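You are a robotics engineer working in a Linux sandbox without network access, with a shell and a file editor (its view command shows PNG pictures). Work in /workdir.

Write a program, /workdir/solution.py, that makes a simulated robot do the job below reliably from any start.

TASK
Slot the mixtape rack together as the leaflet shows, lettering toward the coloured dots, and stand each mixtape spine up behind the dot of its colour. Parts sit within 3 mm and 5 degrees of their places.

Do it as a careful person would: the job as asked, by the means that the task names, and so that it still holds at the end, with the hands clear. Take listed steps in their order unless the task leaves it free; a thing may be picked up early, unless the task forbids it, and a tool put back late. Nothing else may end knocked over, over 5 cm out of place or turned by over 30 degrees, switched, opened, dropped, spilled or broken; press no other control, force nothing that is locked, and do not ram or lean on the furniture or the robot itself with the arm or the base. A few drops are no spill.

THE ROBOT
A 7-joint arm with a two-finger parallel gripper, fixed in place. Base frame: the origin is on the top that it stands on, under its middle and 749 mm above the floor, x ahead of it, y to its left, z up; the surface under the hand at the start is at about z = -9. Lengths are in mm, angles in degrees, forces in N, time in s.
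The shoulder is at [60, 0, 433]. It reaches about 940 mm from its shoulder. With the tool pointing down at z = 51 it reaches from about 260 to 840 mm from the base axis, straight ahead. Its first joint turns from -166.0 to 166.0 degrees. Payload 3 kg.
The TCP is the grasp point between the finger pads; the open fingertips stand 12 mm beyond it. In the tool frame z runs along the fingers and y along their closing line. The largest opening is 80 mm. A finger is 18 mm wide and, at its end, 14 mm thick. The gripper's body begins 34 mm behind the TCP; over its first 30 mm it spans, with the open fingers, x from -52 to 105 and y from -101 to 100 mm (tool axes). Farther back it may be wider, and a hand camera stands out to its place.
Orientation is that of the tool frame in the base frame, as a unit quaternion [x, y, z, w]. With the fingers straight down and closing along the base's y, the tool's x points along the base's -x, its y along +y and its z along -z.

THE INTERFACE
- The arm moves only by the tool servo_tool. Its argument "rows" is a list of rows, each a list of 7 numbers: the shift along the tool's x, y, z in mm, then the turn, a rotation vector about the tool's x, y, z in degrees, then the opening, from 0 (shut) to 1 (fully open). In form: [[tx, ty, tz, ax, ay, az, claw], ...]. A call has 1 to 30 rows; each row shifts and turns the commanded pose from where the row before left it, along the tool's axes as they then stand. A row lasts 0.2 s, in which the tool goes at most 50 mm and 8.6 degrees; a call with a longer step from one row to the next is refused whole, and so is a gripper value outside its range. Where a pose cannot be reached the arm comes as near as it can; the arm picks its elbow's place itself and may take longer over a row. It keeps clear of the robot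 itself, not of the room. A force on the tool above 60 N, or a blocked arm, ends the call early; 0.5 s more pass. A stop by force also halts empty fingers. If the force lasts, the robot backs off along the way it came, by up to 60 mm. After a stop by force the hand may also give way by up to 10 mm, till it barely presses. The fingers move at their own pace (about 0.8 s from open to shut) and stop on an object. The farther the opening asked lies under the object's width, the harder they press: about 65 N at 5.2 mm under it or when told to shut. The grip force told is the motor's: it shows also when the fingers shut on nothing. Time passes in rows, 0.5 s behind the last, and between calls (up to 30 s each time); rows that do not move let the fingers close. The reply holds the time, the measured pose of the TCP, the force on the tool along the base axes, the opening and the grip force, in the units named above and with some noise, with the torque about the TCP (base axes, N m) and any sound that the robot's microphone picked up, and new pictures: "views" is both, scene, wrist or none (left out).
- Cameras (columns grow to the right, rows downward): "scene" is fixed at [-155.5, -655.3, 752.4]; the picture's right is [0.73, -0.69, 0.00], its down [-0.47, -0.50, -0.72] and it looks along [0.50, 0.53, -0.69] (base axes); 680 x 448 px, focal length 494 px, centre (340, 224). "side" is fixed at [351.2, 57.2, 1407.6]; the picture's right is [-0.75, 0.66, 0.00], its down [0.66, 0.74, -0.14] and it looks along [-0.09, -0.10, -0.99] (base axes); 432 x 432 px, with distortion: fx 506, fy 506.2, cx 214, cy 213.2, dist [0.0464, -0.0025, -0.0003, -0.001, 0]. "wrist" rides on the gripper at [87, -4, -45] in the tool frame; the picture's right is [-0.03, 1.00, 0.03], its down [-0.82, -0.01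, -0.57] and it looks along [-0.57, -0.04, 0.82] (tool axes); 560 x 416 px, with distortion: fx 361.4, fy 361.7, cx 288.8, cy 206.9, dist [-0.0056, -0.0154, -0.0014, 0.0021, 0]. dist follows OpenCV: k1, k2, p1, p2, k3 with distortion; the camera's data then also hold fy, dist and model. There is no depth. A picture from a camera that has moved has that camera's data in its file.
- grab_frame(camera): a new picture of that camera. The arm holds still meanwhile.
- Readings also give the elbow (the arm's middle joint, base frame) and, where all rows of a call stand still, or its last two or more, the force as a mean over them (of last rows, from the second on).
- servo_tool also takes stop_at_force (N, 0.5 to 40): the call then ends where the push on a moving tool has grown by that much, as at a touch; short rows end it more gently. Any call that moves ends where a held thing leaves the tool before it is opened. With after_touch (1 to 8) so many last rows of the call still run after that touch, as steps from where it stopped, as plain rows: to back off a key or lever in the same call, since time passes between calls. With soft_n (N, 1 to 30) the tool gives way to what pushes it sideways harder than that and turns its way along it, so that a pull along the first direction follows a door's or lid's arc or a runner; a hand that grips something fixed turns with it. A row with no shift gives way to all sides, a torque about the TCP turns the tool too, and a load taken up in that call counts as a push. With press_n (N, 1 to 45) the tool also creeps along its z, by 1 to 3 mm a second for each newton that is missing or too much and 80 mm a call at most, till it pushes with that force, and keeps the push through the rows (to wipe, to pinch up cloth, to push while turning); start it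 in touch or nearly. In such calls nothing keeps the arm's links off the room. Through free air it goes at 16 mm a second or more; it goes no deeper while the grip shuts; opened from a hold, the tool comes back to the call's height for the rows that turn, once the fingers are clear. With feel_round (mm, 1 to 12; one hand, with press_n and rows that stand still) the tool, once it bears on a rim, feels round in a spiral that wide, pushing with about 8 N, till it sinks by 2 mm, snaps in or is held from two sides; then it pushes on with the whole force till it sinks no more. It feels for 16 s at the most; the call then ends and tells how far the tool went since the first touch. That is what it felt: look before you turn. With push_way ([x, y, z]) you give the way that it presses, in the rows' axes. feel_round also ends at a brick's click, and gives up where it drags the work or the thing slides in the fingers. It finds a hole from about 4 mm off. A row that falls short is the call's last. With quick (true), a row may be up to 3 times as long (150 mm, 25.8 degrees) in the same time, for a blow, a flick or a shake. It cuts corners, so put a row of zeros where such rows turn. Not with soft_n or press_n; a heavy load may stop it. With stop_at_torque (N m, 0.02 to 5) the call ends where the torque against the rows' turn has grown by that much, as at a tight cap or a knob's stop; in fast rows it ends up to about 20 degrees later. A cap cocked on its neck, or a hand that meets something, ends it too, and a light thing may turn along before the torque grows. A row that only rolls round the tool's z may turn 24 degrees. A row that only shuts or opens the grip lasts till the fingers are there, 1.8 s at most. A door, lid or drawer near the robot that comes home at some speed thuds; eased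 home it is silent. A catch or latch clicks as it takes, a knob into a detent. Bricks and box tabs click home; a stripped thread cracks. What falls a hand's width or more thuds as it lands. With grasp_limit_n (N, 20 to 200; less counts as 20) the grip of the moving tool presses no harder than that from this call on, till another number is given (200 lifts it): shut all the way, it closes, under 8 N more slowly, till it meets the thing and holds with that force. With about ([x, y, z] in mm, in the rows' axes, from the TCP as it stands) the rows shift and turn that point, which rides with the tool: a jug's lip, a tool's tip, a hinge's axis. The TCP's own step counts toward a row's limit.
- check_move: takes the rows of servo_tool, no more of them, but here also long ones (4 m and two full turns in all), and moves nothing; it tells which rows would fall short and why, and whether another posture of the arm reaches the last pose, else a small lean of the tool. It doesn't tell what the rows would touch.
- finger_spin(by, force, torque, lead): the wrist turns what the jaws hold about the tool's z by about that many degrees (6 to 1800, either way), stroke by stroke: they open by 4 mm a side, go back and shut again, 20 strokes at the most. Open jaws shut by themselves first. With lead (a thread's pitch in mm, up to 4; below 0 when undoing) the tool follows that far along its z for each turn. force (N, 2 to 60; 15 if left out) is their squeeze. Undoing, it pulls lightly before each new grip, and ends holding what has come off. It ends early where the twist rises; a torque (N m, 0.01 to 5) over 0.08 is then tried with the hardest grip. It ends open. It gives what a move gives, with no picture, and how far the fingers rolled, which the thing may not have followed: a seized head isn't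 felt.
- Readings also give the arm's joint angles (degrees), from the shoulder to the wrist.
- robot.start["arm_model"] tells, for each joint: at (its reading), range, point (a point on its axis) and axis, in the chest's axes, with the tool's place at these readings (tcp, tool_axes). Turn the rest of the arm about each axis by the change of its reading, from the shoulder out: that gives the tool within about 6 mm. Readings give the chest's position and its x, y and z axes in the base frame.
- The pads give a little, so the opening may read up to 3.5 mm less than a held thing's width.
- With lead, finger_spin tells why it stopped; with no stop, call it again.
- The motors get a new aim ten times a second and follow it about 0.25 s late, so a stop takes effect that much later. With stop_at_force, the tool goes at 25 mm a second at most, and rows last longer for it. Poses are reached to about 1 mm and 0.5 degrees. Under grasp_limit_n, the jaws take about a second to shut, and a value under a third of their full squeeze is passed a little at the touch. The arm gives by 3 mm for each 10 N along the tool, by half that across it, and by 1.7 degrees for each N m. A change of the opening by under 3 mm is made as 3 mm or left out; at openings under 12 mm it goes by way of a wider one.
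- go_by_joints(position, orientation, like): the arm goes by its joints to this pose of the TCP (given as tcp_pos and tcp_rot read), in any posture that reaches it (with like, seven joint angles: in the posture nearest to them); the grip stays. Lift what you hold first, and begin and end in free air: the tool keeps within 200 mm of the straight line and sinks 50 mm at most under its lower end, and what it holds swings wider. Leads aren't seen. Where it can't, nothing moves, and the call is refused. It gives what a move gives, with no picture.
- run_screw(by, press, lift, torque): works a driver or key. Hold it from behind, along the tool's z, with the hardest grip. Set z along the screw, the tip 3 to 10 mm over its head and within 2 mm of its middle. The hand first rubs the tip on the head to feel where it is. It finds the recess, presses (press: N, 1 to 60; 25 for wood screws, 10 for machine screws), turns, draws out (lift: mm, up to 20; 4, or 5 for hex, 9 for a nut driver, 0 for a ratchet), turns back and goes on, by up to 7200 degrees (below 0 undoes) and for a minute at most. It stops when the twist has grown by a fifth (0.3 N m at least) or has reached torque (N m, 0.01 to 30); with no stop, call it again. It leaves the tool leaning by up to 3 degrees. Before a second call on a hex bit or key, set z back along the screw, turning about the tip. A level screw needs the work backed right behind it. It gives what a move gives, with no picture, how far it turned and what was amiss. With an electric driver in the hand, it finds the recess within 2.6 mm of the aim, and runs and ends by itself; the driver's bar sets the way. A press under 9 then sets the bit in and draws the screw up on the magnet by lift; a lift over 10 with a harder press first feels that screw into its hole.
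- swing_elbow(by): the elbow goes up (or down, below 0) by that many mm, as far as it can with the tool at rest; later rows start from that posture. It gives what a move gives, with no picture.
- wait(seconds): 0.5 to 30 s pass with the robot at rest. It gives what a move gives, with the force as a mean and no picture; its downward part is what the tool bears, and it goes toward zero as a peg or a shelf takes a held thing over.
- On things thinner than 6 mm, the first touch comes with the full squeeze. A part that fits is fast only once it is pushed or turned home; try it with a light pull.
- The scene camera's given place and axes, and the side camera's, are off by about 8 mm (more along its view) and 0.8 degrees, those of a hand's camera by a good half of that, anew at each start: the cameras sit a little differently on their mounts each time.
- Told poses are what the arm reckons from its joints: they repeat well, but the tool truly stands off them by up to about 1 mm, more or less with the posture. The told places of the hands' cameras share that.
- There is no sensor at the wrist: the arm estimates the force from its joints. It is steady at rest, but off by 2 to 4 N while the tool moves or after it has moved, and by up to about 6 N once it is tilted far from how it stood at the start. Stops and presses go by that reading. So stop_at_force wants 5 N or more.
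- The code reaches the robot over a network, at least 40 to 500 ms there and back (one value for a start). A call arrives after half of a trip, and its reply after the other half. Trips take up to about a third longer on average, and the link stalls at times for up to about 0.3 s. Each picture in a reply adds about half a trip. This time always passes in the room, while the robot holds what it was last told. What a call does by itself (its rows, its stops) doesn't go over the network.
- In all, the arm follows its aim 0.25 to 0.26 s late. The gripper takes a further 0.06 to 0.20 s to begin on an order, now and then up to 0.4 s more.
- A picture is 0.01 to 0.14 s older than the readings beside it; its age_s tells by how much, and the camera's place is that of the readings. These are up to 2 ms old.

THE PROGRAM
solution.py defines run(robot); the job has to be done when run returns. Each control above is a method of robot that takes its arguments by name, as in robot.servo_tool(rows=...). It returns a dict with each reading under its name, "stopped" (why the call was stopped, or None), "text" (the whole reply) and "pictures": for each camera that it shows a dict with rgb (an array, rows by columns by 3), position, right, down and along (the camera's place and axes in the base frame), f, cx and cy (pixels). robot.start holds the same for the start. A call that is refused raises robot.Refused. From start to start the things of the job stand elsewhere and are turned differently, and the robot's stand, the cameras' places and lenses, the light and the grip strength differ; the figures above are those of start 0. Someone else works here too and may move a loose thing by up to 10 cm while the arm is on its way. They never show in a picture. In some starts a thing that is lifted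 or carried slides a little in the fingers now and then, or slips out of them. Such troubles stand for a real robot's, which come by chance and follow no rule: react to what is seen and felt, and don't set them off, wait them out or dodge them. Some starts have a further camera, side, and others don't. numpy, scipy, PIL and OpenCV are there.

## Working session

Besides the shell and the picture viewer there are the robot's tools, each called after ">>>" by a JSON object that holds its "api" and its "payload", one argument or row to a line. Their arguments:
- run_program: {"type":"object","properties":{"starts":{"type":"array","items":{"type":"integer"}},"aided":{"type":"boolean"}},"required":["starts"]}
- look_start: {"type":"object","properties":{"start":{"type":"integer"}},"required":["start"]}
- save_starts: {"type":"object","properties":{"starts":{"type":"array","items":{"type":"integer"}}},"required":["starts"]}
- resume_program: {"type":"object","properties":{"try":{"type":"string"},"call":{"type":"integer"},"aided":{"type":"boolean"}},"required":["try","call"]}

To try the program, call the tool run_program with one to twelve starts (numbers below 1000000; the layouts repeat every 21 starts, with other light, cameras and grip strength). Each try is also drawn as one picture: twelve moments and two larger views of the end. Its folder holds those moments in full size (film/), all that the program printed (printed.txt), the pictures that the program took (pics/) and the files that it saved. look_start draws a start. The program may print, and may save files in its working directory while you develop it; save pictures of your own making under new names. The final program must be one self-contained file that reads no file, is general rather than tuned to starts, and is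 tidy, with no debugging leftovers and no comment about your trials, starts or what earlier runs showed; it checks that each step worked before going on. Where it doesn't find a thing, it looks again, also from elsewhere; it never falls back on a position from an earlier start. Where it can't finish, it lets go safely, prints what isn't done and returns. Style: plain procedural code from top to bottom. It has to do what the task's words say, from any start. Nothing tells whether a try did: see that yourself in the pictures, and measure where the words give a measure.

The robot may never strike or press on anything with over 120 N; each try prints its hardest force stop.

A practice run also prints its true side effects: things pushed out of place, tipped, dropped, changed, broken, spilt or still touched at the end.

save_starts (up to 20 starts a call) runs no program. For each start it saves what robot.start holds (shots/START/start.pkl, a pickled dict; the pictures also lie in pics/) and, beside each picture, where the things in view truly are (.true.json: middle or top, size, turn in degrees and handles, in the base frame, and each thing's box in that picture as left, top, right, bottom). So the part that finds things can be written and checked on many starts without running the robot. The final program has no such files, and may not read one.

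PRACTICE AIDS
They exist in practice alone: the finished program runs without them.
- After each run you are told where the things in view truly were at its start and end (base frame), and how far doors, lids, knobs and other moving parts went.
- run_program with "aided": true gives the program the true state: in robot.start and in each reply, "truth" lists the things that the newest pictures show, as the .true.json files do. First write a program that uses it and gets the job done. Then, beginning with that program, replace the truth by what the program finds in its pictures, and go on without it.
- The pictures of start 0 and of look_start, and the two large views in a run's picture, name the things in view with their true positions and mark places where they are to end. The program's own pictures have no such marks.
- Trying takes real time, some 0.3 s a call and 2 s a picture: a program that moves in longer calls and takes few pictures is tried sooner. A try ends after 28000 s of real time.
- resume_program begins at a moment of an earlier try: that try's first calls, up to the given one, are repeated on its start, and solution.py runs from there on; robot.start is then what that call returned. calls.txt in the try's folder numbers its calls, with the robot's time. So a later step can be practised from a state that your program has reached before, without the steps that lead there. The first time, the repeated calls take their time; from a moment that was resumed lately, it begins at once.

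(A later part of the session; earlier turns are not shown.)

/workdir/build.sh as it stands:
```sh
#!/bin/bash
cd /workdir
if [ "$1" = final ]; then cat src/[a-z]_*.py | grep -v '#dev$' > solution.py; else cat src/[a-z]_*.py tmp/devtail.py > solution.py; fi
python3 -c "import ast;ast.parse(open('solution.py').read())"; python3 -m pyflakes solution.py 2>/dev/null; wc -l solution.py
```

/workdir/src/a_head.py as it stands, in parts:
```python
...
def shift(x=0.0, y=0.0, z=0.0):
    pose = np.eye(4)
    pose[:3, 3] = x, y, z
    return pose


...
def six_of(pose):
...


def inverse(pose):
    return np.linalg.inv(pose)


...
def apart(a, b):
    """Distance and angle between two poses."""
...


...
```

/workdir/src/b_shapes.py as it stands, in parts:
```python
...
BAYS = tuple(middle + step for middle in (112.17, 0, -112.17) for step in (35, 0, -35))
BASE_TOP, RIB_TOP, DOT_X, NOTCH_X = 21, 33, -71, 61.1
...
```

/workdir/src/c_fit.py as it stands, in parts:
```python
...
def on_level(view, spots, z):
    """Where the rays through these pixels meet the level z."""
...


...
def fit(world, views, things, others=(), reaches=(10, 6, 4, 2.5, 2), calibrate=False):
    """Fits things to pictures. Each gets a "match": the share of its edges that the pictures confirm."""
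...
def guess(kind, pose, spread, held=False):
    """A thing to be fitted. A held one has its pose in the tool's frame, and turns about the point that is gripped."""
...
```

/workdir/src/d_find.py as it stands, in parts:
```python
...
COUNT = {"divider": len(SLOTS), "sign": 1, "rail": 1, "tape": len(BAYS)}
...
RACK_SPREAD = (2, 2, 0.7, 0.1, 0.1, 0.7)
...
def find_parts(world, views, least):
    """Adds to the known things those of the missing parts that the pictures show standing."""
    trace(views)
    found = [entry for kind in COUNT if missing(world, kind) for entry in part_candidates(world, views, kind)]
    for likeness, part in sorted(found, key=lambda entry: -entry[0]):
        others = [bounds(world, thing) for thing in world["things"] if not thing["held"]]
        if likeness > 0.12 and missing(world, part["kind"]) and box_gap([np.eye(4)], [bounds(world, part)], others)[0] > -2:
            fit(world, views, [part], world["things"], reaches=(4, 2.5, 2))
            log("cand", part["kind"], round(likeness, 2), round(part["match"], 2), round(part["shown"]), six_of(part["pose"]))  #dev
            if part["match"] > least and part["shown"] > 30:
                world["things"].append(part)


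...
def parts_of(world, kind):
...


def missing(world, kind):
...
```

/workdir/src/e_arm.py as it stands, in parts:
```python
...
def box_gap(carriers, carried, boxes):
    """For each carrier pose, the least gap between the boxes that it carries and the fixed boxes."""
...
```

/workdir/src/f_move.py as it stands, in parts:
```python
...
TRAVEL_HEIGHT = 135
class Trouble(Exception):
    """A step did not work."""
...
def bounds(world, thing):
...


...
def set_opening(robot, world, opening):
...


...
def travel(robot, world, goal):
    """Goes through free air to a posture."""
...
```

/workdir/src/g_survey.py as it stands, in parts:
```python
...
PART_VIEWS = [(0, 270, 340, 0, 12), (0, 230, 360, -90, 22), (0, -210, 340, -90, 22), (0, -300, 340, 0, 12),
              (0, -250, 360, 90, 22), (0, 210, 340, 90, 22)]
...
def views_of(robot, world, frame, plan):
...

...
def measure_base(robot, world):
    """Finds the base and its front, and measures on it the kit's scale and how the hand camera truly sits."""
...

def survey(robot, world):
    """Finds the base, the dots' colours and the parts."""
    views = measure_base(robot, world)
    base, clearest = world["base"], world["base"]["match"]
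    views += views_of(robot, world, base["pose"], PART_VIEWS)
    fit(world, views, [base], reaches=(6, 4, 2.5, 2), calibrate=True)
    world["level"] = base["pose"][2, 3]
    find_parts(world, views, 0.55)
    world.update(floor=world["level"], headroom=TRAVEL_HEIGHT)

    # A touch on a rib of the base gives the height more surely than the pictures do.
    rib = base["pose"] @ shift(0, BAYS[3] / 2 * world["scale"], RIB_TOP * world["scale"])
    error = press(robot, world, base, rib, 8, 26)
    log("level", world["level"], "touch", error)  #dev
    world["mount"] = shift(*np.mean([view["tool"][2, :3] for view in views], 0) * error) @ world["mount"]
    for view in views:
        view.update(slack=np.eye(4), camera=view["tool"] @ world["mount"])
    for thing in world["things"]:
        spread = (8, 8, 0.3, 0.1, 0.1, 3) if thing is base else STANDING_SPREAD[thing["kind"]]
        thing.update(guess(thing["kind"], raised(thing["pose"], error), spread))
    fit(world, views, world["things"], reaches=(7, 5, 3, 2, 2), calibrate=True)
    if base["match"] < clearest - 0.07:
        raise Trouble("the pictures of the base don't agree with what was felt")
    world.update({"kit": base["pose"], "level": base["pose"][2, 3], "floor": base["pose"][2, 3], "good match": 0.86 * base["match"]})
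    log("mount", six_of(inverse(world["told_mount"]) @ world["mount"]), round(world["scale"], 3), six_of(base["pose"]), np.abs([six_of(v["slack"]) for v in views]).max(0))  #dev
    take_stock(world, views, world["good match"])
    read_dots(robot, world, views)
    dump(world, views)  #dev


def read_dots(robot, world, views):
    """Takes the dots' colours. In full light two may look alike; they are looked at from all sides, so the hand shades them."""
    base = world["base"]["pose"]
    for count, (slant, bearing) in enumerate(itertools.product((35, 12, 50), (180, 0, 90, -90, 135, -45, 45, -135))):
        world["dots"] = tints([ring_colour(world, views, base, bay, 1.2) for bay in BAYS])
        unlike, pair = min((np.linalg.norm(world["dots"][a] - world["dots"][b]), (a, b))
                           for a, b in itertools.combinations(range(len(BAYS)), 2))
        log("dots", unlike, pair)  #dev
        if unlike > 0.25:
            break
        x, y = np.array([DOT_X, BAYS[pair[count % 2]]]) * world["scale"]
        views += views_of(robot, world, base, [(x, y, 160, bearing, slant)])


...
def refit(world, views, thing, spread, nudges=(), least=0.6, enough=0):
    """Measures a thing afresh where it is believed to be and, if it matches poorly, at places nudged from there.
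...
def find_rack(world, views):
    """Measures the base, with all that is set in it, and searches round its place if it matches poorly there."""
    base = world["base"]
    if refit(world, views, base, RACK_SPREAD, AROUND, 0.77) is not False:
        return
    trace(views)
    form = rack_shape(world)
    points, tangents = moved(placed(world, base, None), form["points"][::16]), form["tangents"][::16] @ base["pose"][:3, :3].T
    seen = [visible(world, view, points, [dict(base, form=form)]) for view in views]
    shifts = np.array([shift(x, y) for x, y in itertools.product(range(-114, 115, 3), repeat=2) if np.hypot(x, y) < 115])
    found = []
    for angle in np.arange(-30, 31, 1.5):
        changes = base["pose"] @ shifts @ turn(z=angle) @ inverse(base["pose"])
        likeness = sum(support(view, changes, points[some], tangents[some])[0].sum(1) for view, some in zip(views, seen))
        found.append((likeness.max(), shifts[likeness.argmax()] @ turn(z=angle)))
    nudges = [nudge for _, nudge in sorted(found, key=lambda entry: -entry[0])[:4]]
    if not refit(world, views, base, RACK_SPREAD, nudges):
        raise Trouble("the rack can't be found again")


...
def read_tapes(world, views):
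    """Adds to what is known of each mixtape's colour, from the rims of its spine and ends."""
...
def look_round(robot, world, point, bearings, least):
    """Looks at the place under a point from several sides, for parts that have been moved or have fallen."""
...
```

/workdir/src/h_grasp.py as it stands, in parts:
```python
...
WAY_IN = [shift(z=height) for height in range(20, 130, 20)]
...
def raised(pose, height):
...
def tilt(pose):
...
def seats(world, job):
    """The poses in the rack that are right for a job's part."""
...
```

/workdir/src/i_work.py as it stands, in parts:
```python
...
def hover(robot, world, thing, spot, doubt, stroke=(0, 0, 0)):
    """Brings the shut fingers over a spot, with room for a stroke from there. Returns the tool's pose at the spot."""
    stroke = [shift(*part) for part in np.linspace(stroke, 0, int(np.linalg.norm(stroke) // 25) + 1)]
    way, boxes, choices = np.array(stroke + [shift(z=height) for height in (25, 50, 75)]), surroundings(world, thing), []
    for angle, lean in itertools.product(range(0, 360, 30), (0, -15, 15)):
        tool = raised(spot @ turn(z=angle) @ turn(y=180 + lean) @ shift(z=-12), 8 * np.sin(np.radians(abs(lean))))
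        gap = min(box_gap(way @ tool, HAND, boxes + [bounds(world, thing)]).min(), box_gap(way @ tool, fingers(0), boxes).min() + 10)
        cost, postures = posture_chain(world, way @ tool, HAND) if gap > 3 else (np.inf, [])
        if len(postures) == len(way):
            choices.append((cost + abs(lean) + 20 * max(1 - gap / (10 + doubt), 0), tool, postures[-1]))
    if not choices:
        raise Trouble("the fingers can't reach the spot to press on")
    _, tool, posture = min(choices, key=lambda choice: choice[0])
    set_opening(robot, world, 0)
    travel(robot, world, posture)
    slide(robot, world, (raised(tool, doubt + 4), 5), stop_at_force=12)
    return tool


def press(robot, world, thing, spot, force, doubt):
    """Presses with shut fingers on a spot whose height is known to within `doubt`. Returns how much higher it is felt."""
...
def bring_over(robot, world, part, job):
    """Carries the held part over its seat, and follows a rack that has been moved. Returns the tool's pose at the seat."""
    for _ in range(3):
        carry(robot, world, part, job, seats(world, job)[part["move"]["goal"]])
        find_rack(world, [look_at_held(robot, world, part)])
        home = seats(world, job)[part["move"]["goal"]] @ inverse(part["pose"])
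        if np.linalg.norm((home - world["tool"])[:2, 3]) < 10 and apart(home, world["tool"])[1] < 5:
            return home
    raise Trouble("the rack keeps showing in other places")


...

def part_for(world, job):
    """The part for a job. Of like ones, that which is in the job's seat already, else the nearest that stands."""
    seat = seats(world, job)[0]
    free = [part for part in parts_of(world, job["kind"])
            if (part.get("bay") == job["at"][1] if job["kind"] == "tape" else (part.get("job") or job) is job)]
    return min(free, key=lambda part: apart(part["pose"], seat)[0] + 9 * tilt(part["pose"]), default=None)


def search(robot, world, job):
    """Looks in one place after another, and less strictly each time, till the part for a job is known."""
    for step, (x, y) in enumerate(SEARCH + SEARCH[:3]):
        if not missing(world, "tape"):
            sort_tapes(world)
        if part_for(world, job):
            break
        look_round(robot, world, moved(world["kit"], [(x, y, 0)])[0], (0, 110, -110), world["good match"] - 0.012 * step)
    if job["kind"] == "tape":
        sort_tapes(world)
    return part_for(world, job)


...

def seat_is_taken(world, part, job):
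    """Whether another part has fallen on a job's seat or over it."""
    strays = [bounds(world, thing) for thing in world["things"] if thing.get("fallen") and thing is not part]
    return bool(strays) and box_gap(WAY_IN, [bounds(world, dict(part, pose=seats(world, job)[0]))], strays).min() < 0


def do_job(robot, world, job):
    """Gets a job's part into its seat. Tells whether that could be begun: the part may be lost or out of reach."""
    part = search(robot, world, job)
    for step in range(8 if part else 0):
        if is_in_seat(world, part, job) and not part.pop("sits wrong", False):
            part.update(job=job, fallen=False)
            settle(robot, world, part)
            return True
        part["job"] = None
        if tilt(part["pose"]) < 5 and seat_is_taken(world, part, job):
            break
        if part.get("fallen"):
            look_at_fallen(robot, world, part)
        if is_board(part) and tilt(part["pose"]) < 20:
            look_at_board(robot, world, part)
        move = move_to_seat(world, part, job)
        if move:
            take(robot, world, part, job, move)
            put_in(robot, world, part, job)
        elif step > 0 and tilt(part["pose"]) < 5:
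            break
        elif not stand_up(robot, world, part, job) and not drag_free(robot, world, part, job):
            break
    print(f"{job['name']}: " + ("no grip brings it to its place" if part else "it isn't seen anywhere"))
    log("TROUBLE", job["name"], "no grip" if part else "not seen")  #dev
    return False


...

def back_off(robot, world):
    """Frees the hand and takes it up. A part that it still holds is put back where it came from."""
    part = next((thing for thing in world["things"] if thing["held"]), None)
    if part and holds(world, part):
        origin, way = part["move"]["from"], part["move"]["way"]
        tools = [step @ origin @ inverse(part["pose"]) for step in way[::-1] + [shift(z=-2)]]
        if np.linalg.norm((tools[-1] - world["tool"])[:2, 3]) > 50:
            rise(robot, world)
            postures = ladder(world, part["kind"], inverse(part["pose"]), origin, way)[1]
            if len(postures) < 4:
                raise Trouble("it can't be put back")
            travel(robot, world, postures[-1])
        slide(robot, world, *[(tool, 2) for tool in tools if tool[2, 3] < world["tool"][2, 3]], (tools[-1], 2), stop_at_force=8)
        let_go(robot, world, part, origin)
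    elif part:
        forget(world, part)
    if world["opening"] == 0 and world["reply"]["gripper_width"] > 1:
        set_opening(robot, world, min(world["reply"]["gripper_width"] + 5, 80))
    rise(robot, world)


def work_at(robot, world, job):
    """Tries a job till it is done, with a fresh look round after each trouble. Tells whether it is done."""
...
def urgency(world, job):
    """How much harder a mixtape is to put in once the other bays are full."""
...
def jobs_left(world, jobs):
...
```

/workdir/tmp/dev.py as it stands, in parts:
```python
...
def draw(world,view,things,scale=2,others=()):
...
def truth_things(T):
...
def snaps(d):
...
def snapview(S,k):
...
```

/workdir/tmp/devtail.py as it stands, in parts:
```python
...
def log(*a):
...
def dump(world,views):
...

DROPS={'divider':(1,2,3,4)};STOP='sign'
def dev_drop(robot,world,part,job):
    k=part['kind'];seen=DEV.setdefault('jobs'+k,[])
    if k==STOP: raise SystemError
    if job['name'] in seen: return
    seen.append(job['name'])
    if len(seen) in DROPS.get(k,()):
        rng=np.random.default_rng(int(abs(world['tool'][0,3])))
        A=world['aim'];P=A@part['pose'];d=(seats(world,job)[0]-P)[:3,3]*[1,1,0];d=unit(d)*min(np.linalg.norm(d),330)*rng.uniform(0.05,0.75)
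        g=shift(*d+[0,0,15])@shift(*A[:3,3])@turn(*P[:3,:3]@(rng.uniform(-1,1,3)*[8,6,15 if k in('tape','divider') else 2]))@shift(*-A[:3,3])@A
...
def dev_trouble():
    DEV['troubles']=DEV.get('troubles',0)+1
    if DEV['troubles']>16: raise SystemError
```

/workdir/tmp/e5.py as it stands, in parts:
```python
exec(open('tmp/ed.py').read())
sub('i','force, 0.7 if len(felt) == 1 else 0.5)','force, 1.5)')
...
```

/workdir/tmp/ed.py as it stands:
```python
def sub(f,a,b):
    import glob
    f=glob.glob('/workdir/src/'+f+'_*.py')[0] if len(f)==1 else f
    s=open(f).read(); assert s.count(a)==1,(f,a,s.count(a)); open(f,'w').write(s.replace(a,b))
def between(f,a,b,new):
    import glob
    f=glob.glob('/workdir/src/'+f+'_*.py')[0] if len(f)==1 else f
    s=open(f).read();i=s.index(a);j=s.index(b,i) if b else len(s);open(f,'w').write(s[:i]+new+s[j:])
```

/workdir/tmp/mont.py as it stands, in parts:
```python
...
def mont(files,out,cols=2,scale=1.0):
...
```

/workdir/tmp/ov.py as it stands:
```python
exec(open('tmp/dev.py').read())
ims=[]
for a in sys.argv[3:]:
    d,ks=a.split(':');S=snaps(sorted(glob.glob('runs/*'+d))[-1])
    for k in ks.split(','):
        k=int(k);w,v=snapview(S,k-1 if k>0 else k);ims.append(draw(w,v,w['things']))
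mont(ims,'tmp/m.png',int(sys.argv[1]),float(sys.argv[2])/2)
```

```bash
cd /workdir && for s in 63 64 65 66 67 69 72 76; do echo == $s; grep -e 'stand up' -e DROP -e dragged -e TROUBLE -e missed -e 'limit at' -e UNKN runs/030_start$s/log.txt | cut -c1-75 | uniq | head -12; done
```

```text
== 63
DROP divider [-1.3 152.8 154.7 -2.3 1.3 -7.0]
TROUBLE divider 1 the fingers don't hold it [340.6 45.3 209.7 -27.1 -176.4 
DROP divider [0.4 244.4 154.7 5.8 -1.0 -12.4]
TROUBLE divider 2 the fingers don't hold it [355.4 127.5 209.3 -33.3 -168.5
stand up 90.258 to [-136.3 265.0 77.9 23.5 87.8 -23.5]
DROP divider [10.6 84.6 196.8 96.6 2.9 -8.9]
stand up 90.001 to [-109.9 299.7 0.0 0.0 0.0 -90.0]
stand up 83.547 to [-109.9 269.3 77.9 -69.3 69.3 69.3]
DROP divider [25.9 227.9 175.0 -15.6 112.3 -127.7]
stand up 90.003 to [-109.9 299.7 0.0 0.0 0.0 -90.0]
== 64
DROP divider [4.6 41.1 155.9 -1.6 -5.7 6.6]
TROUBLE divider 1 the fingers don't hold it [281.4 -269.5 207.2 1.2 -165.7 
DROP divider [-4.1 141.9 155.6 0.7 3.9 0.0]
TROUBLE divider 2 the fingers don't hold it [291.5 -170.9 207.0 -7.2 -155.7
stand up 72.373 to [-130.4 224.4 74.6 -110.4 -29.6 -110.4]
DROP divider [-20.4 96.8 170.7 65.8 -6.4 42.3]
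stand up 90.021 to [-95.6 -0.0 0.0 0.0 0.0 -90.0]
TROUBLE divider 3 no grip
== 65
  !! 77.8 {'stopped in row 4': 'the force on the tool passed its limit at 6
DROP divider [0.1 32.0 153.6 -0.0 -12.2 -176.4]
TROUBLE divider 1 the fingers don't hold it [239.5 -207.2 209.3 -41.9 -162.
DROP divider [-3.4 245.3 154.3 -0.0 3.8 10.5]
TROUBLE divider 2 the fingers don't hold it [341.4 -28.0 210.6 -32.1 -173.4
stand up 94.098 to [-133.5 308.5 76.3 23.5 87.8 -23.5]
DROP divider [-22.9 24.0 192.7 19.8 -120.0 -127.8]
stand up 89.966 to [-107.6 293.6 0.0 0.0 0.0 -90.0]
stand up 90.042 to [-92.7 267.7 76.3 -90.7 52.4 90.7]
DROP divider [30.9 229.8 175.9 -90.7 -6.1 -8.7]
stand up 89.954 to [-107.6 293.6 0.0 0.0 0.0 -90.0]
== 66
DROP divider [1.8 113.1 155.4 -5.2 -1.2 13.7]
TROUBLE divider 1 the fingers don't hold it [311.5 -38.8 217.4 25.6 -159.5 
DROP divider [1.9 112.5 153.5 3.8 -6.1 6.0]
TROUBLE divider 2 the fingers don't hold it [309.5 -49.9 216.2 18.1 -175.0 
stand up 86.655 to [-107.8 264.1 76.4 -69.3 69.3 69.3]
DROP divider [-40.2 107.3 194.8 1.4 117.8 -119.0]
stand up 89.953 to [-98.0 0.0 -0.0 -0.0 -0.0 90.0]
stand up 89.52 to [-107.8 264.1 76.4 -69.3 69.3 69.3]
DROP divider [93.8 161.2 225.9 50.9 97.4 -104.6]
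stand up 89.942 to [-98.0 0.0 -0.0 -0.0 -0.0 90.0]
== 67
DROP divider [-0.5 130.2 155.7 5.3 0.2 -6.6]
TROUBLE divider 1 the fingers don't hold it [283.1 -331.5 210.4 -20.1 -158.
DROP divider [2.2 188.7 154.9 5.7 -3.4 -4.0]
TROUBLE divider 2 the fingers don't hold it [269.3 -387.3 208.6 -16.7 -165.
TROUBLE divider 3 no grip
== 69
  !! 79.3 {'stopped in row 5': 'the force on the tool passed its limit at 6
DROP divider [-4.3 109.6 156.8 7.8 7.0 173.6]
TROUBLE divider 1 the fingers don't hold it [308.2 1.3 217.7 4.5 -155.3 7.8
DROP divider [-5.5 230.7 156.0 -8.2 8.9 -176.5]
TROUBLE divider 2 the fingers don't hold it [279.9 111.1 217.2 20.2 -162.7 
UNKNOWN rack divider [245.0, 83.0, 32.0] -168.0 94 [26.0, 38.0]
stand up 85.9 to [-106.5 212.6 75.6 -69.3 69.3 69.3]
DROP divider [-20.6 210.7 186.1 -17.2 121.8 -130.5]
TROUBLE divider 3 it is not where it was [139.7 272.0 260.1 107.4 127.5 -9.
UNKNOWN rack divider [171.0, 118.0, 72.0] -179.0 90 [9.0, 134.0]
UNKNOWN rack divider [251.0, 80.0, 32.0] -169.0 95 [25.0, 38.0]
stand up 94.977 to [-96.9 29.5 75.6 69.3 69.3 -69.3]
== 72
DROP divider [2.5 116.3 156.6 12.7 -2.1 -8.0]
TROUBLE divider 1 the fingers don't hold it [331.0 -81.0 213.6 9.0 -159.9 -
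UNKNOWN rack divider [320.0, -72.0, 41.0] -124.0 90 [37.0, 45.0]
UNKNOWN green mixtape [333.0, -487.0, 39.0] -168.0 0 [5.0, 74.0]
UNKNOWN blue mixtape [358.0, -559.0, 39.0] -168.0 0 [5.0, 74.0]
DROP divider [-2.4 301.7 154.5 4.3 -8.0 174.4]
TROUBLE divider 2 the fingers don't hold it [305.6 108.7 212.4 10.6 -166.7 
TROUBLE divider 2 the rack can't be found again [288.7 187.5 367.0 -103.2 -
UNKNOWN rack divider [320.0, -72.0, 41.0] -124.0 90 [37.0, 45.0]
UNKNOWN green mixtape [333.0, -487.0, 39.0] -168.0 0 [5.0, 74.0]
UNKNOWN blue mixtape [358.0, -559.0, 39.0] -168.0 0 [5.0, 74.0]
TROUBLE divider 2 no grip
== 76
DROP divider [-3.3 59.8 154.6 5.9 1.9 176.8]
TROUBLE divider 1 the fingers don't hold it [503.5 8.7 211.6 159.5 -81.2 7.
DROP divider [3.3 136.9 154.5 -6.9 -0.8 179.6]
TROUBLE divider 2 the fingers don't hold it [445.4 -39.9 211.2 -156.1 74.6 
UNKNOWN rack divider [431.0, -22.0, 55.0] -51.0 0 [26.0, 84.0]
stand up 90.118 to [-89.2 210.5 73.4 -90.7 52.4 90.7]
DROP divider [-134.2 -16.5 176.7 65.7 -111.8 -118.7]
stand up 89.959 to [-103.6 282.4 0.0 0.0 -0.0 90.0]
DROP divider [17.8 143.1 175.3 5.4 0.7 2.0]
TROUBLE divider 4 the fingers don't hold it [431.7 -25.8 232.5 159.2 -72.3 
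stand up 94.212 to [103.6 311.1 73.4 69.3 69.3 -69.3]
stand up 90.033 to [-103.6 282.4 0.0 0.0 0.0 -90.0]
```

```bash
cd /workdir && python3 tmp/ov.py 2 0.9 start64:-2 start67:-2 start69:-2 start72:-2
```

```text
(no output)
```

View /workdir/tmp/m.png

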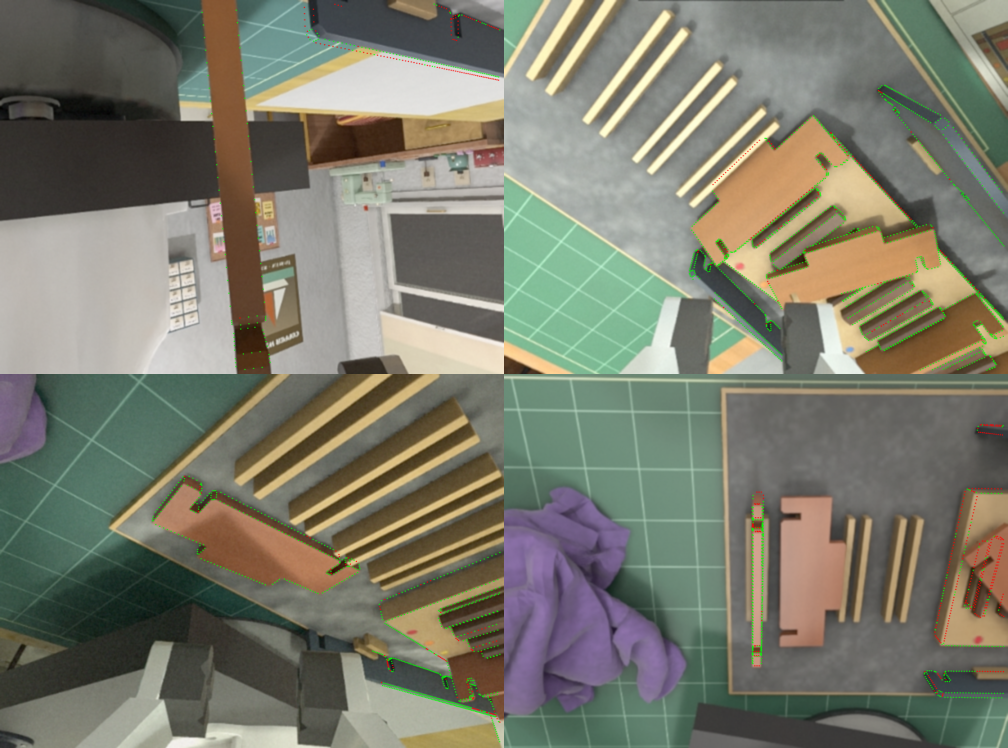

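```bash
cd /workdir && sed -n '/DROP/,$p' runs/030_start72/log.txt | grep -e 'refit base' -e 'cand fallen' -e TROUBLE -e snap -e 'refit tape.* [1-9][0-9]$' | awk '/^cand fallen/{n++; if(n>2) next} !/^cand fallen/{n=0} {print}' | head -48 | cut -c1-90 | paste - - ; grep -m1 'refit base' runs/030_start72/log.txt
```

```text
TROUBLE divider 1 the fingers don't hold it [331.0 -81.0 213.6 9.0 -159.9 -17.0]	 snap 11 t 143.2
 snap 12 t 147.8	 snap 13 t 151.1
 snap 14 t 158.1	  refit base  [0.0 0.9 -0.2 0.2 -0.1 0.0] 0.75 1226
  refit base  [0.0 0.9 -0.2 0.2 -0.1 0.0] 0.75 1226	 snap 15 t 187.6
 snap 16 t 211.2	  refit base  [-0.6 -1.3 0.9 -0.1 0.1 -0.1] 0.94 124
 snap 17 t 216.9	  refit base  [-0.0 -0.4 0.8 -0.0 0.0 0.1] 0.86 67
 snap 18 t 238.5	  refit base  [0.1 0.2 -0.9 -0.2 0.1 0.0] 0.89 152
 snap 19 t 248.3	TROUBLE divider 2 the fingers don't hold it [305.6 108.7 212.4 10.6 -166.7 -6.2]
 snap 20 t 278.2	 snap 21 t 280.9
 snap 22 t 285.9	 snap 23 t 294.1
  refit base  [-0.3 1.7 -0.9 -0.1 -0.0 0.0] 0.57 510	  refit base  [-0.3 1.7 -0.9 -0.1 -0.0 0.0] 0.57 510
TROUBLE divider 2 the rack can't be found again [288.7 187.5 367.0 -103.2 -137.7 -4.3]	 snap 24 t 307.7
 snap 25 t 310.8	 snap 26 t 315.1
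 snap 27 t 322.6	  refit base  [-0.5 1.9 -0.5 -0.1 0.0 -0.0] 0.63 189
  refit base  [-0.5 1.9 -0.5 -0.1 0.0 -0.0] 0.63 189	cand fallen divider 0.9 325 [283.0 134.6 25.9] 90.395
cand fallen divider 0.9 323 [283.0 134.6 25.9] 90.461	TROUBLE divider 2 no grip
  refit base  [0.0 0.3 0.1 0.1 -0.0 -0.0] 0.94 2168
```

```bash
cd /workdir && sed -n '/snap 14 /,/snap 15 /p' runs/030_start72/log.txt | cut -c1-90 | paste - -; cat > tmp/ff.py <<'E'
exec(open('tmp/dev.py').read())
d,a,b=sys.argv[1:4];S=snaps(sorted(glob.glob('runs/*'+d))[-1]);views=[snapview(S,k-1)[1] for k in range(int(a),int(b)+1)];w=S[int(b)-1][0]
pt=np.mean([on_level(v,[[280,208]],w['level']+30)[0] for v in views],0);print(pt)
globals()['views_of']=lambda *a:views
t0=time.time();look_round(None,w,pt,(),w['good match']);print(time.time()-t0,[(t['kind'],bounds(w,t)[0][:3,3].round(),round(tilt(t['pose']))) for t in w['things'] if t.get('fallen')],{k:missing(w,k) for k in COUNT})
mont([draw(w,v,w['things']) for v in views],'tmp/m.png',2,.45)
E
python3 tmp/ff.py start72 11 14
```

```text
 snap 14 t 158.1	  refit base  [0.0 0.9 -0.2 0.2 -0.1 0.0] 0.75 1226
  refit base  [0.0 0.9 -0.2 0.2 -0.1 0.0] 0.75 1226	  refit sign  [-0.1 -0.1 -0.1 0.0 -0.0 -0.0] 0.94 272
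  refit tape  [0.0 0.0 0.0 -0.0 0.0 0.0] 0.0 0	  refit rail  [-0.8 -0.0 -0.3 -0.2 0.3 -0.0] 0.92 295
  refit tape  [0.0 0.0 0.0 0.0 0.0 0.0] 0.0 0	  refit tape  [0.0 0.0 0.0 0.0 -0.0 -0.0] 0.0 0
  refit tape  [0.0 0.0 0.0 -0.0 0.0 -0.0] 0.0 0	  refit tape  [0.0 0.0 0.0 -0.0 -0.0 0.0] 0.0 0
  refit tape  [0.0 0.0 -0.0 0.0 -0.0 0.0] 0.0 0	  refit divider  [0.9 -0.4 0.3 -0.0 -0.0 0.2] 1.0 9
  refit divider  [-0.1 3.5 -0.2 -0.9 -0.0 -3.2] 0.61 11	  refit divider  [-0.5 -0.0 0.6 0.4 0.1 -0.1] 0.83 166
  refit tape  [0.0 0.0 0.0 -0.0 -0.0 0.0] 0.0 0	  refit tape  [0.0 0.0 -0.0 0.0 0.0 0.0] 0.0 0
  refit tape  [0.0 -0.0 0.0 -0.0 0.0 -0.0] 0.0 0	cand divider 0.39 0.9 392 [304.6 46.8 4.6 0.3 -0.3 -167.8]
UNKNOWN rack divider [320.0, -72.0, 41.0] -124.0 90 [37.0, 45.0]	UNKNOWN green mixtape [333.0, -487.0, 39.0] -168.0 0 [5.0, 74.0]
UNKNOWN blue mixtape [358.0, -559.0, 39.0] -168.0 0 [5.0, 74.0]	take divider [-7.0 0.0 53.9 177.3 -0.0 31.3] -0.0 1 8 4.6
 snap 15 t 187.6	
[331.24 -80.81  34.91]
20.36193346977234 [] {'divider': 0, 'sign': 0, 'rail': 0, 'tape': 0}
```

View /workdir/tmp/m.png

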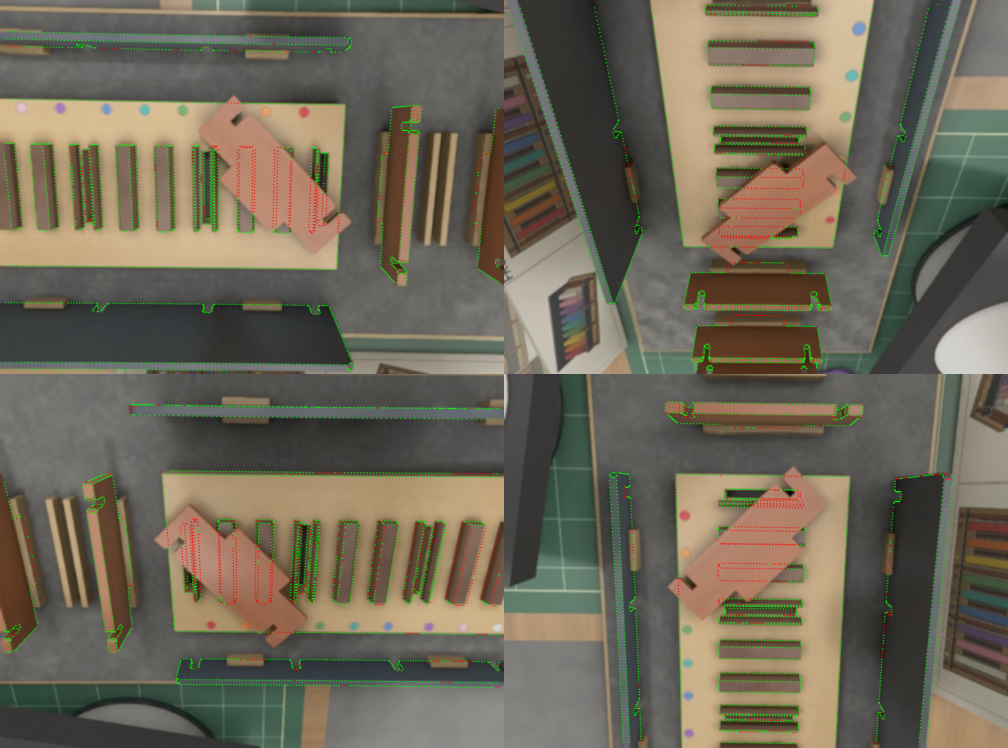

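```bash
cd /workdir && sed -n '1,/^dots/p' runs/030_start72/log.txt | grep -v -e snap -e base_in | cut -c1-80 | paste - - ; sed -n '1,/^dots/p' runs/029_start72/log.txt | grep -e calibrated -e level -e mount -e 'refit div' | cut -c1-80 | paste - -
```

```text
calibrated 0.91 1.017 14.1 0.93	calibrated 0.93 1.017 14.0 0.931
calibrated 0.95 1.017 14.0 0.931	calibrated 0.97 1.017 14.2 0.931
calibrated 0.99 1.017 14.0 0.931	calibrated 1.01 1.017 14.1 0.931
calibrated 1.03 1.017 14.0 0.931	cand sign 0.42 0.82 567 [484.4 -154.3 18.4 0.3 -0.2 -77.8]
cand tape 0.35 0.84 105 [493.6 -471.1 18.1 0.2 0.1 -168.0]	cand rail 0.33 0.82 577 [223.1 -210.4 17.7 -0.3 0.3 -77.8]
cand tape 0.33 0.89 185 [478.3 -398.4 17.6 0.1 -0.1 12.1]	cand tape 0.33 0.65 109 [485.6 -432.0 17.7 0.4 0.3 -167.4]
cand tape 0.32 0.83 74 [509.8 -546.4 18.0 -0.2 0.0 12.0]	cand tape 0.22 0.74 83 [482.4 -416.1 17.6 0.4 0.1 -167.7]
cand tape 0.21 0.69 75 [490.1 -453.7 18.0 0.2 0.0 -167.9]	cand divider 0.2 0.7 267 [273.7 187.8 17.4 -0.5 -0.1 12.3]
cand tape 0.17 0.45 62 [365.7 295.0 16.3 -0.1 0.2 102.2]	cand tape 0.16 0.58 41 [354.5 326.6 17.7 0.2 0.1 -167.7]
cand tape 0.16 0.4 99 [407.0 196.8 17.5 -0.1 0.0 102.3]	cand tape 0.15 0.51 65 [404.0 -577.8 18.5 -0.1 -0.0 -168.2]
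cand tape 0.15 0.52 65 [407.2 275.5 17.8 0.2 -0.0 -77.8]	cand divider 0.15 0.6 240 [296.6 86.1 17.3 0.6 -0.1 12.4]
cand tape 0.14 0.49 51 [255.9 259.9 17.5 0.0 -0.1 13.5]	cand divider 0.13 0.56 245 [275.4 182.1 17.4 -0.1 2.5 -167.8]
cand divider 0.13 0.64 235 [286.2 133.4 16.5 0.2 -0.8 -167.6]	cand tape 0.12 0.67 62 [282.1 150.6 17.0 0.0 -0.1 12.2]
cand tape 0.12 0.37 13 [81.1 -159.5 18.1 0.0 0.0 -179.8]	cand tape 0.12 0.47 96 [425.1 196.4 17.0 -0.0 -0.1 -77.9]
cand tape 0.12 0.52 43 [226.3 253.2 17.0 0.0 0.0 12.2]	cand tape 0.12 0.44 78 [393.3 260.4 17.2 -0.0 0.1 101.9]
  felt [inf -12.8 -12.9]	level 18.029 touch -12.881
mount [-2.5 -2.2 17.2 -0.0 0.2 -0.7] 0.998 [354.0 -183.0 4.9 -0.0 -0.1 12.2] [0.	  refit base  [0.0 0.3 0.1 0.1 -0.0 -0.0] 0.94 2168
  refit sign  [-0.5 0.1 0.1 0.0 0.1 0.0] 0.91 603	  refit tape  [0.2 -0.4 0.2 -0.0 -0.0 -0.0] 0.95 87
  refit rail  [-0.6 0.1 0.2 -0.0 0.1 -0.0] 0.89 579	  refit tape  [0.4 0.3 -0.4 0.1 -0.0 -0.0] 0.96 166
  refit tape  [-0.1 -0.3 0.1 0.0 -0.0 0.0] 0.95 95	  refit tape  [-0.2 0.1 0.0 -0.1 0.0 0.0] 0.96 80
  refit tape  [-0.1 -0.8 -0.8 -0.0 -0.2 0.2] 0.69 85	  refit tape  [0.2 0.2 0.1 -0.0 -0.1 -0.4] 0.71 74
  refit divider  [-0.3 0.6 0.5 0.0 0.1 0.0] 0.9 198	  refit tape  [-0.1 -0.7 0.4 -0.0 -0.0 0.1] 0.55 45
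  refit divider  [-0.9 10.4 0.6 1.6 0.1 -0.2] 0.89 251	  refit divider  [0.4 -5.3 0.2 3.7 -0.0 0.1] 0.87 129
  refit divider  [0.7 -6.7 0.6 1.8 0.0 0.0] 0.93 185	  refit tape  [0.5 2.0 0.3 -0.0 -0.1 -0.1] 0.62 60
cand tape 0.5 0.93 130 [334.5 -446.9 4.7 0.3 0.5 -167.8]	cand tape 0.46 0.88 91 [350.4 -521.7 4.5 -0.1 -0.2 12.2]
cand tape 0.44 0.92 97 [500.9 -508.9 4.4 0.2 -0.2 -167.9]	dots 0.406 (1, 2)
calibrated 0.91 1.016 14.8 0.931	calibrated 0.93 1.016 14.8 0.93
calibrated 0.95 1.016 14.7 0.93	calibrated 0.97 1.016 14.7 0.93
calibrated 0.99 1.016 14.8 0.929	calibrated 1.01 1.016 14.8 0.93
calibrated 1.03 1.016 14.8 0.93	level 17.101 touch -11.929
mount [-2.5 -1.9 17.0 0.0 0.2 -0.7] 0.998 [354.1 -182.9 5.1 0.0 -0.1 12.2] [0.3 	  refit divider  [-0.3 1.1 0.3 0.6 0.1 0.1] 0.86 249
  refit divider  [0.1 0.6 -0.0 0.0 0.0 0.0] 0.85 396	  refit divider  [-0.2 13.8 0.5 4.9 0.0 0.0] 0.84 233
  refit divider  [0.8 -7.4 0.4 1.2 -0.1 -0.0] 0.88 236	
```

```bash
cd /workdir && cat > tmp/e6.py <<'E'
exec(open('tmp/ed.py').read())
between('g','def survey(','def read_dots','''def feel_level(robot, world, views):
    """Touches a rib of the base, which gives its height more surely than the pictures do, and fits the camera to that."""
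    base = world["base"]
    find_parts(world, views, 0.55)
    world.update(floor=world["level"], headroom=TRAVEL_HEIGHT)
    rib = base["pose"] @ shift(0, BAYS[3] / 2 * world["scale"], RIB_TOP * world["scale"])
    error = press(robot, world, base, rib, 8, 26)
    log("level", world["level"], "touch", error)  #dev
    world["mount"] = shift(*np.mean([view["tool"][2, :3] for view in views], 0) * error) @ world["mount"]
    for view in views:
        view.update(slack=np.eye(4), camera=view["tool"] @ world["mount"])
    base.update(guess("base", raised(base["pose"], error), (8, 8, 0.3, 0.1, 0.1, 3)))
    fit(world, views, [base], reaches=(7, 5, 3, 5, 3, 2, 2), calibrate=True)
    world.update(things=[base], level=base["pose"][2, 3])


def survey(robot, world):
    """Finds the base, the parts and the colours of the mixtapes and the dots."""
    views = measure_base(robot, world)
    base, clearest = world["base"], world["base"]["match"]
    views += views_of(robot, world, base["pose"], PART_VIEWS)
    fit(world, views, [base], reaches=(6, 4, 2.5, 2), calibrate=True)
    world["level"] = base["pose"][2, 3]
    feel_level(robot, world, views)
    if base["match"] < clearest - 0.07:
        raise Trouble("the pictures of the base don't agree with what was felt")
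    world["good match"] = 0.86 * base["match"]
    for least in (world["good match"], 0.7):
        find_parts(world, views, least)
        fit(world, views, world["things"], reaches=(3, 2, 2), calibrate=True)
    world.update(kit=base["pose"], level=base["pose"][2, 3], floor=base["pose"][2, 3])
    log("mount", six_of(inverse(world["told_mount"]) @ world["mount"]), round(world["scale"], 3), six_of(base["pose"]), [round(float(t["match"]), 2) for t in world["things"]])  #dev
    read_tapes(world, views)
    read_dots(robot, world, views)
    dump(world, views)  #dev


''')
sub('d','[bounds(world, part)], others)[0] > -2:','[bounds(world, part)], others)[0] > 3:')
sub('g','''    if not refit(world, views, base, RACK_SPREAD, nudges):''','''    if not refit(world, views, base, RACK_SPREAD, nudges, 0.5):''')
sub('i','''    set_opening(robot, world, 0)
    travel(robot, world, posture)''','''    set_opening(robot, world, 1.2)
    travel(robot, world, posture)''')
between('i','def part_for','def search','''def in_the_way(world, job):
    """The parts that have fallen on a job's seat or over it."""
    seat = bounds(world, {"kind": job["kind"], "pose": seats(world, job)[0]})
    return [thing for thing in world["things"] if thing.get("fallen") and not thing["held"]
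            and box_gap([np.eye(4)] + WAY_IN, [seat], [bounds(world, thing)]).min() < 1]


def part_for(world, job):
    """The part for a job. Of like ones, that which is in or on the job's seat already, else the nearest that stands."""
    seat = seats(world, job)[0]
    if job["kind"] == "tape":
        return next((tape for tape in parts_of(world, "tape") if tape.get("bay") == job["at"][1]), None)
    free = ([part for part in in_the_way(world, job) if part["kind"] == job["kind"]]
            or [part for part in parts_of(world, job["kind"]) if (part.get("job") or job) is job])
    return min(free, key=lambda part: apart(part["pose"], seat)[0] + 9 * tilt(part["pose"]), default=None)


''')
between('i','def seat_is_taken','def do_job','')
sub('i','''and seat_is_taken(world, part, job):''','''and any(other is not part for other in in_the_way(world, job)):''')
between('i','''    for _ in range(3):
        left = jobs_left''','''        back_off(robot, world)
        take_stock''','''    for _ in range(4):
        if not jobs_left(world, jobs):
            break
        for kind in ("divider", "sign", "rail", "tape"):
            left = [job for job in jobs_left(world, jobs) if job["kind"] == kind]
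            if kind == "tape":
                left.sort(key=lambda job: -urgency(world, job))
            if not all([work_at(robot, world, job) for job in left]):
                break
''')
E
python3 tmp/e6.py; cat tmp/cal.py
```

```text
exec(open('tmp/dev.py').read())
def replay(d,scale=.97,dz=0,full=True):
    D=pickle.load(open(d+'/survey.pkl','rb'));views=D['views'];W=D['world']
    for v in views: v['image']=v['image'].astype(np.float32);v['slack']=np.eye(4)
    told=W['told_mount']@shift(z=dz)
    world=dict(told_mount=told,mount=told,scale=scale,things=[]);queue=list(views)
    T={t['name']:t for t in D['truth']};tl=T['rack sign']['foot_top_z'][0];ts=T['rack sign']['size'][0]/370
    def nxt(*a):
        if not queue: return None
        v=queue.pop(0);v['camera']=v['tool']@world['mount'];return v
    def fb(r,w):
        v=nxt();p=base_in(w,v,W['kit'][:3,3]*[1,1,0])
        if p is None: raise Trouble('first')
        return p,v
    info={}
    def pr(r,w,th,spot,f,doubt):
        info.update(m1=th['match'],s1=w['scale'],l1=w['level']-tl);return tl+RIB_TOP*ts-spot[2,3]
    globals().update(look=nxt,find_base=fb,press=pr,read_dots=lambda *a:0,dump=lambda *a:0)
    t0=time.time()
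    if full: survey(None,world)
    else: measure_base(None,world)
    return '%s m %.2f ds %.3f dl %.1f n %d mz %.1f %.0fs'%({k:round(float(v),2) for k,v in info.items()} or '',world['base']['match'],world['scale']-ts,world['level']-tl,len(world['things']),six_of(inverse(told)@world['mount'])[2],time.time()-t0)
if __name__=='__main__':
  for a in sys.argv[2:]:
    for d in sorted(glob.glob('runs/'+a+'*')):
        o=[]
        for sc,dz in eval(sys.argv[1]):
            try: o.append(replay(d,sc,dz,bool(os.environ.get('FULL'))))
            except Trouble as t: o.append(str(t)[:20])
        print(d[5:],' | '.join(o),flush=True)
```

```bash
cd /workdir && nproc && python3 - <<'E'
exec(open('tmp/ed.py').read())
sub('tmp/cal.py',"    return '%s m %.2f","    TT=truth_things(D['truth']);info['worst']=max(min(np.linalg.norm((t['pose']-u['pose'])[:3,3]) for u in world['things']) for t in TT);info['low']=min(t['match'] for t in world['things'])\n    return '%s m %.2f")
E
ls -d runs/030_* runs/029_start{54,70,71,73,74} runs/026_start{42,43,48,59,61} | sed 's/runs.//' | FULL=1 OMP_NUM_THREADS=1 OPENBLAS_NUM_THREADS=1 timeout 570 xargs -P $(nproc) -n 1 python3 tmp/cal.py '[(.97,0)]'
```

```text
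2
026_start43 {'m1': 0.91, 's1': 0.95, 'l1': 0.69, 'worst': 1.65, 'low': 0.81} m 0.91 ds -0.002 dl 0.5 n 16 mz -0.6 36s
026_start42 {'m1': 0.92, 's1': 0.94, 'l1': 0.56, 'worst': 2.11, 'low': 0.85} m 0.92 ds -0.000 dl 0.4 n 16 mz -9.7 37s
026_start59 {'m1': 0.96, 's1': 0.95, 'l1': -1.01, 'worst': 0.83, 'low': 0.92} m 0.96 ds -0.001 dl 0.4 n 16 mz -6.3 36s
026_start48 {'m1': 0.93, 's1': 0.97, 'l1': -5.91, 'worst': 1.64, 'low': 0.92} m 0.95 ds -0.002 dl 0.3 n 16 mz 1.7 38s
026_start61 {'m1': 0.93, 's1': 0.96, 'l1': -0.82, 'worst': 2.07, 'low': 0.89} m 0.93 ds -0.002 dl 0.3 n 16 mz -6.4 36s
029_start54 {'m1': 0.95, 's1': 0.93, 'l1': 1.84, 'worst': 1.04, 'low': 0.9} m 0.95 ds -0.002 dl 0.5 n 16 mz 3.1 37s
029_start70 {'m1': 0.97, 's1': 0.95, 'l1': -0.82, 'worst': 1.4, 'low': 0.92} m 0.97 ds -0.001 dl 0.2 n 16 mz 4.6 34s
029_start71 {'m1': 0.9, 's1': 0.96, 'l1': 1.3, 'worst': 1.37, 'low': 0.88} m 0.90 ds 0.000 dl 0.5 n 16 mz 2.2 36s
029_start73 {'m1': 0.95, 's1': 0.98, 'l1': -0.47, 'worst': 1.74, 'low': 0.9} m 0.95 ds -0.002 dl 0.4 n 16 mz -8.1 36s
029_start74 {'m1': 0.97, 's1': 0.97, 'l1': 0.77, 'worst': 1.05, 'low': 0.91} m 0.97 ds 0.000 dl 0.4 n 16 mz 8.4 34s
030_start64 {'m1': 0.97, 's1': 0.96, 'l1': 0.17, 'worst': 0.86, 'low': 0.91} m 0.96 ds -0.001 dl 0.3 n 16 mz 5.9 35s
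030_start63 {'m1': 0.93, 's1': 1.0, 'l1': 0.91, 'worst': 1.53, 'low': 0.91} m 0.93 ds -0.001 dl 0.5 n 16 mz -6.9 35s
030_start66 {'m1': 0.92, 's1': 0.98, 'l1': 0.52, 'worst': 1.69, 'low': 0.84} m 0.92 ds -0.001 dl 0.5 n 16 mz 5.5 35s
030_start65 {'m1': 0.95, 's1': 0.98, 'l1': 0.35, 'worst': 1.85, 'low': 0.89} m 0.94 ds 0.000 dl 0.3 n 16 mz 0.1 36s
030_start69 {'m1': 0.93, 's1': 0.97, 'l1': 0.73, 'worst': 1.05, 'low': 0.89} m 0.94 ds -0.002 dl 0.4 n 16 mz -1.9 35s
030_start67 {'m1': 0.92, 's1': 0.99, 'l1': 0.3, 'worst': 1.37, 'low': 0.88} m 0.93 ds -0.001 dl 0.4 n 16 mz -4.0 36s
030_start72 {'m1': 0.84, 's1': 1.01, 'l1': 13.02, 'worst': 2.01, 'low': 0.86} m 0.94 ds 0.000 dl 0.2 n 16 mz 17.1 34s
030_start76 {'m1': 0.9, 's1': 0.94, 'l1': -1.99, 'worst': 1.56, 'low': 0.84} m 0.89 ds 0.001 dl 0.2 n 16 mz -4.9 34s
```

```bash
cd /workdir && python3 - <<'E'
exec(open('tmp/ed.py').read())
sub('tmp/devtail.py',"DROPS={'divider':(1,2,3,4)};STOP='sign'","DROPS={'divider':(3,),'tape':(3,8)};STOP=''")
sub('tmp/devtail.py',">16: raise",">12: raise")
sub('tmp/devtail.py',"if len(seen) in DROPS.get(k,()):","if len(seen) in DROPS.get(k,()) and not part.get('fallen'):")
E
./build.sh
```

```text
1959 solution.py
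```

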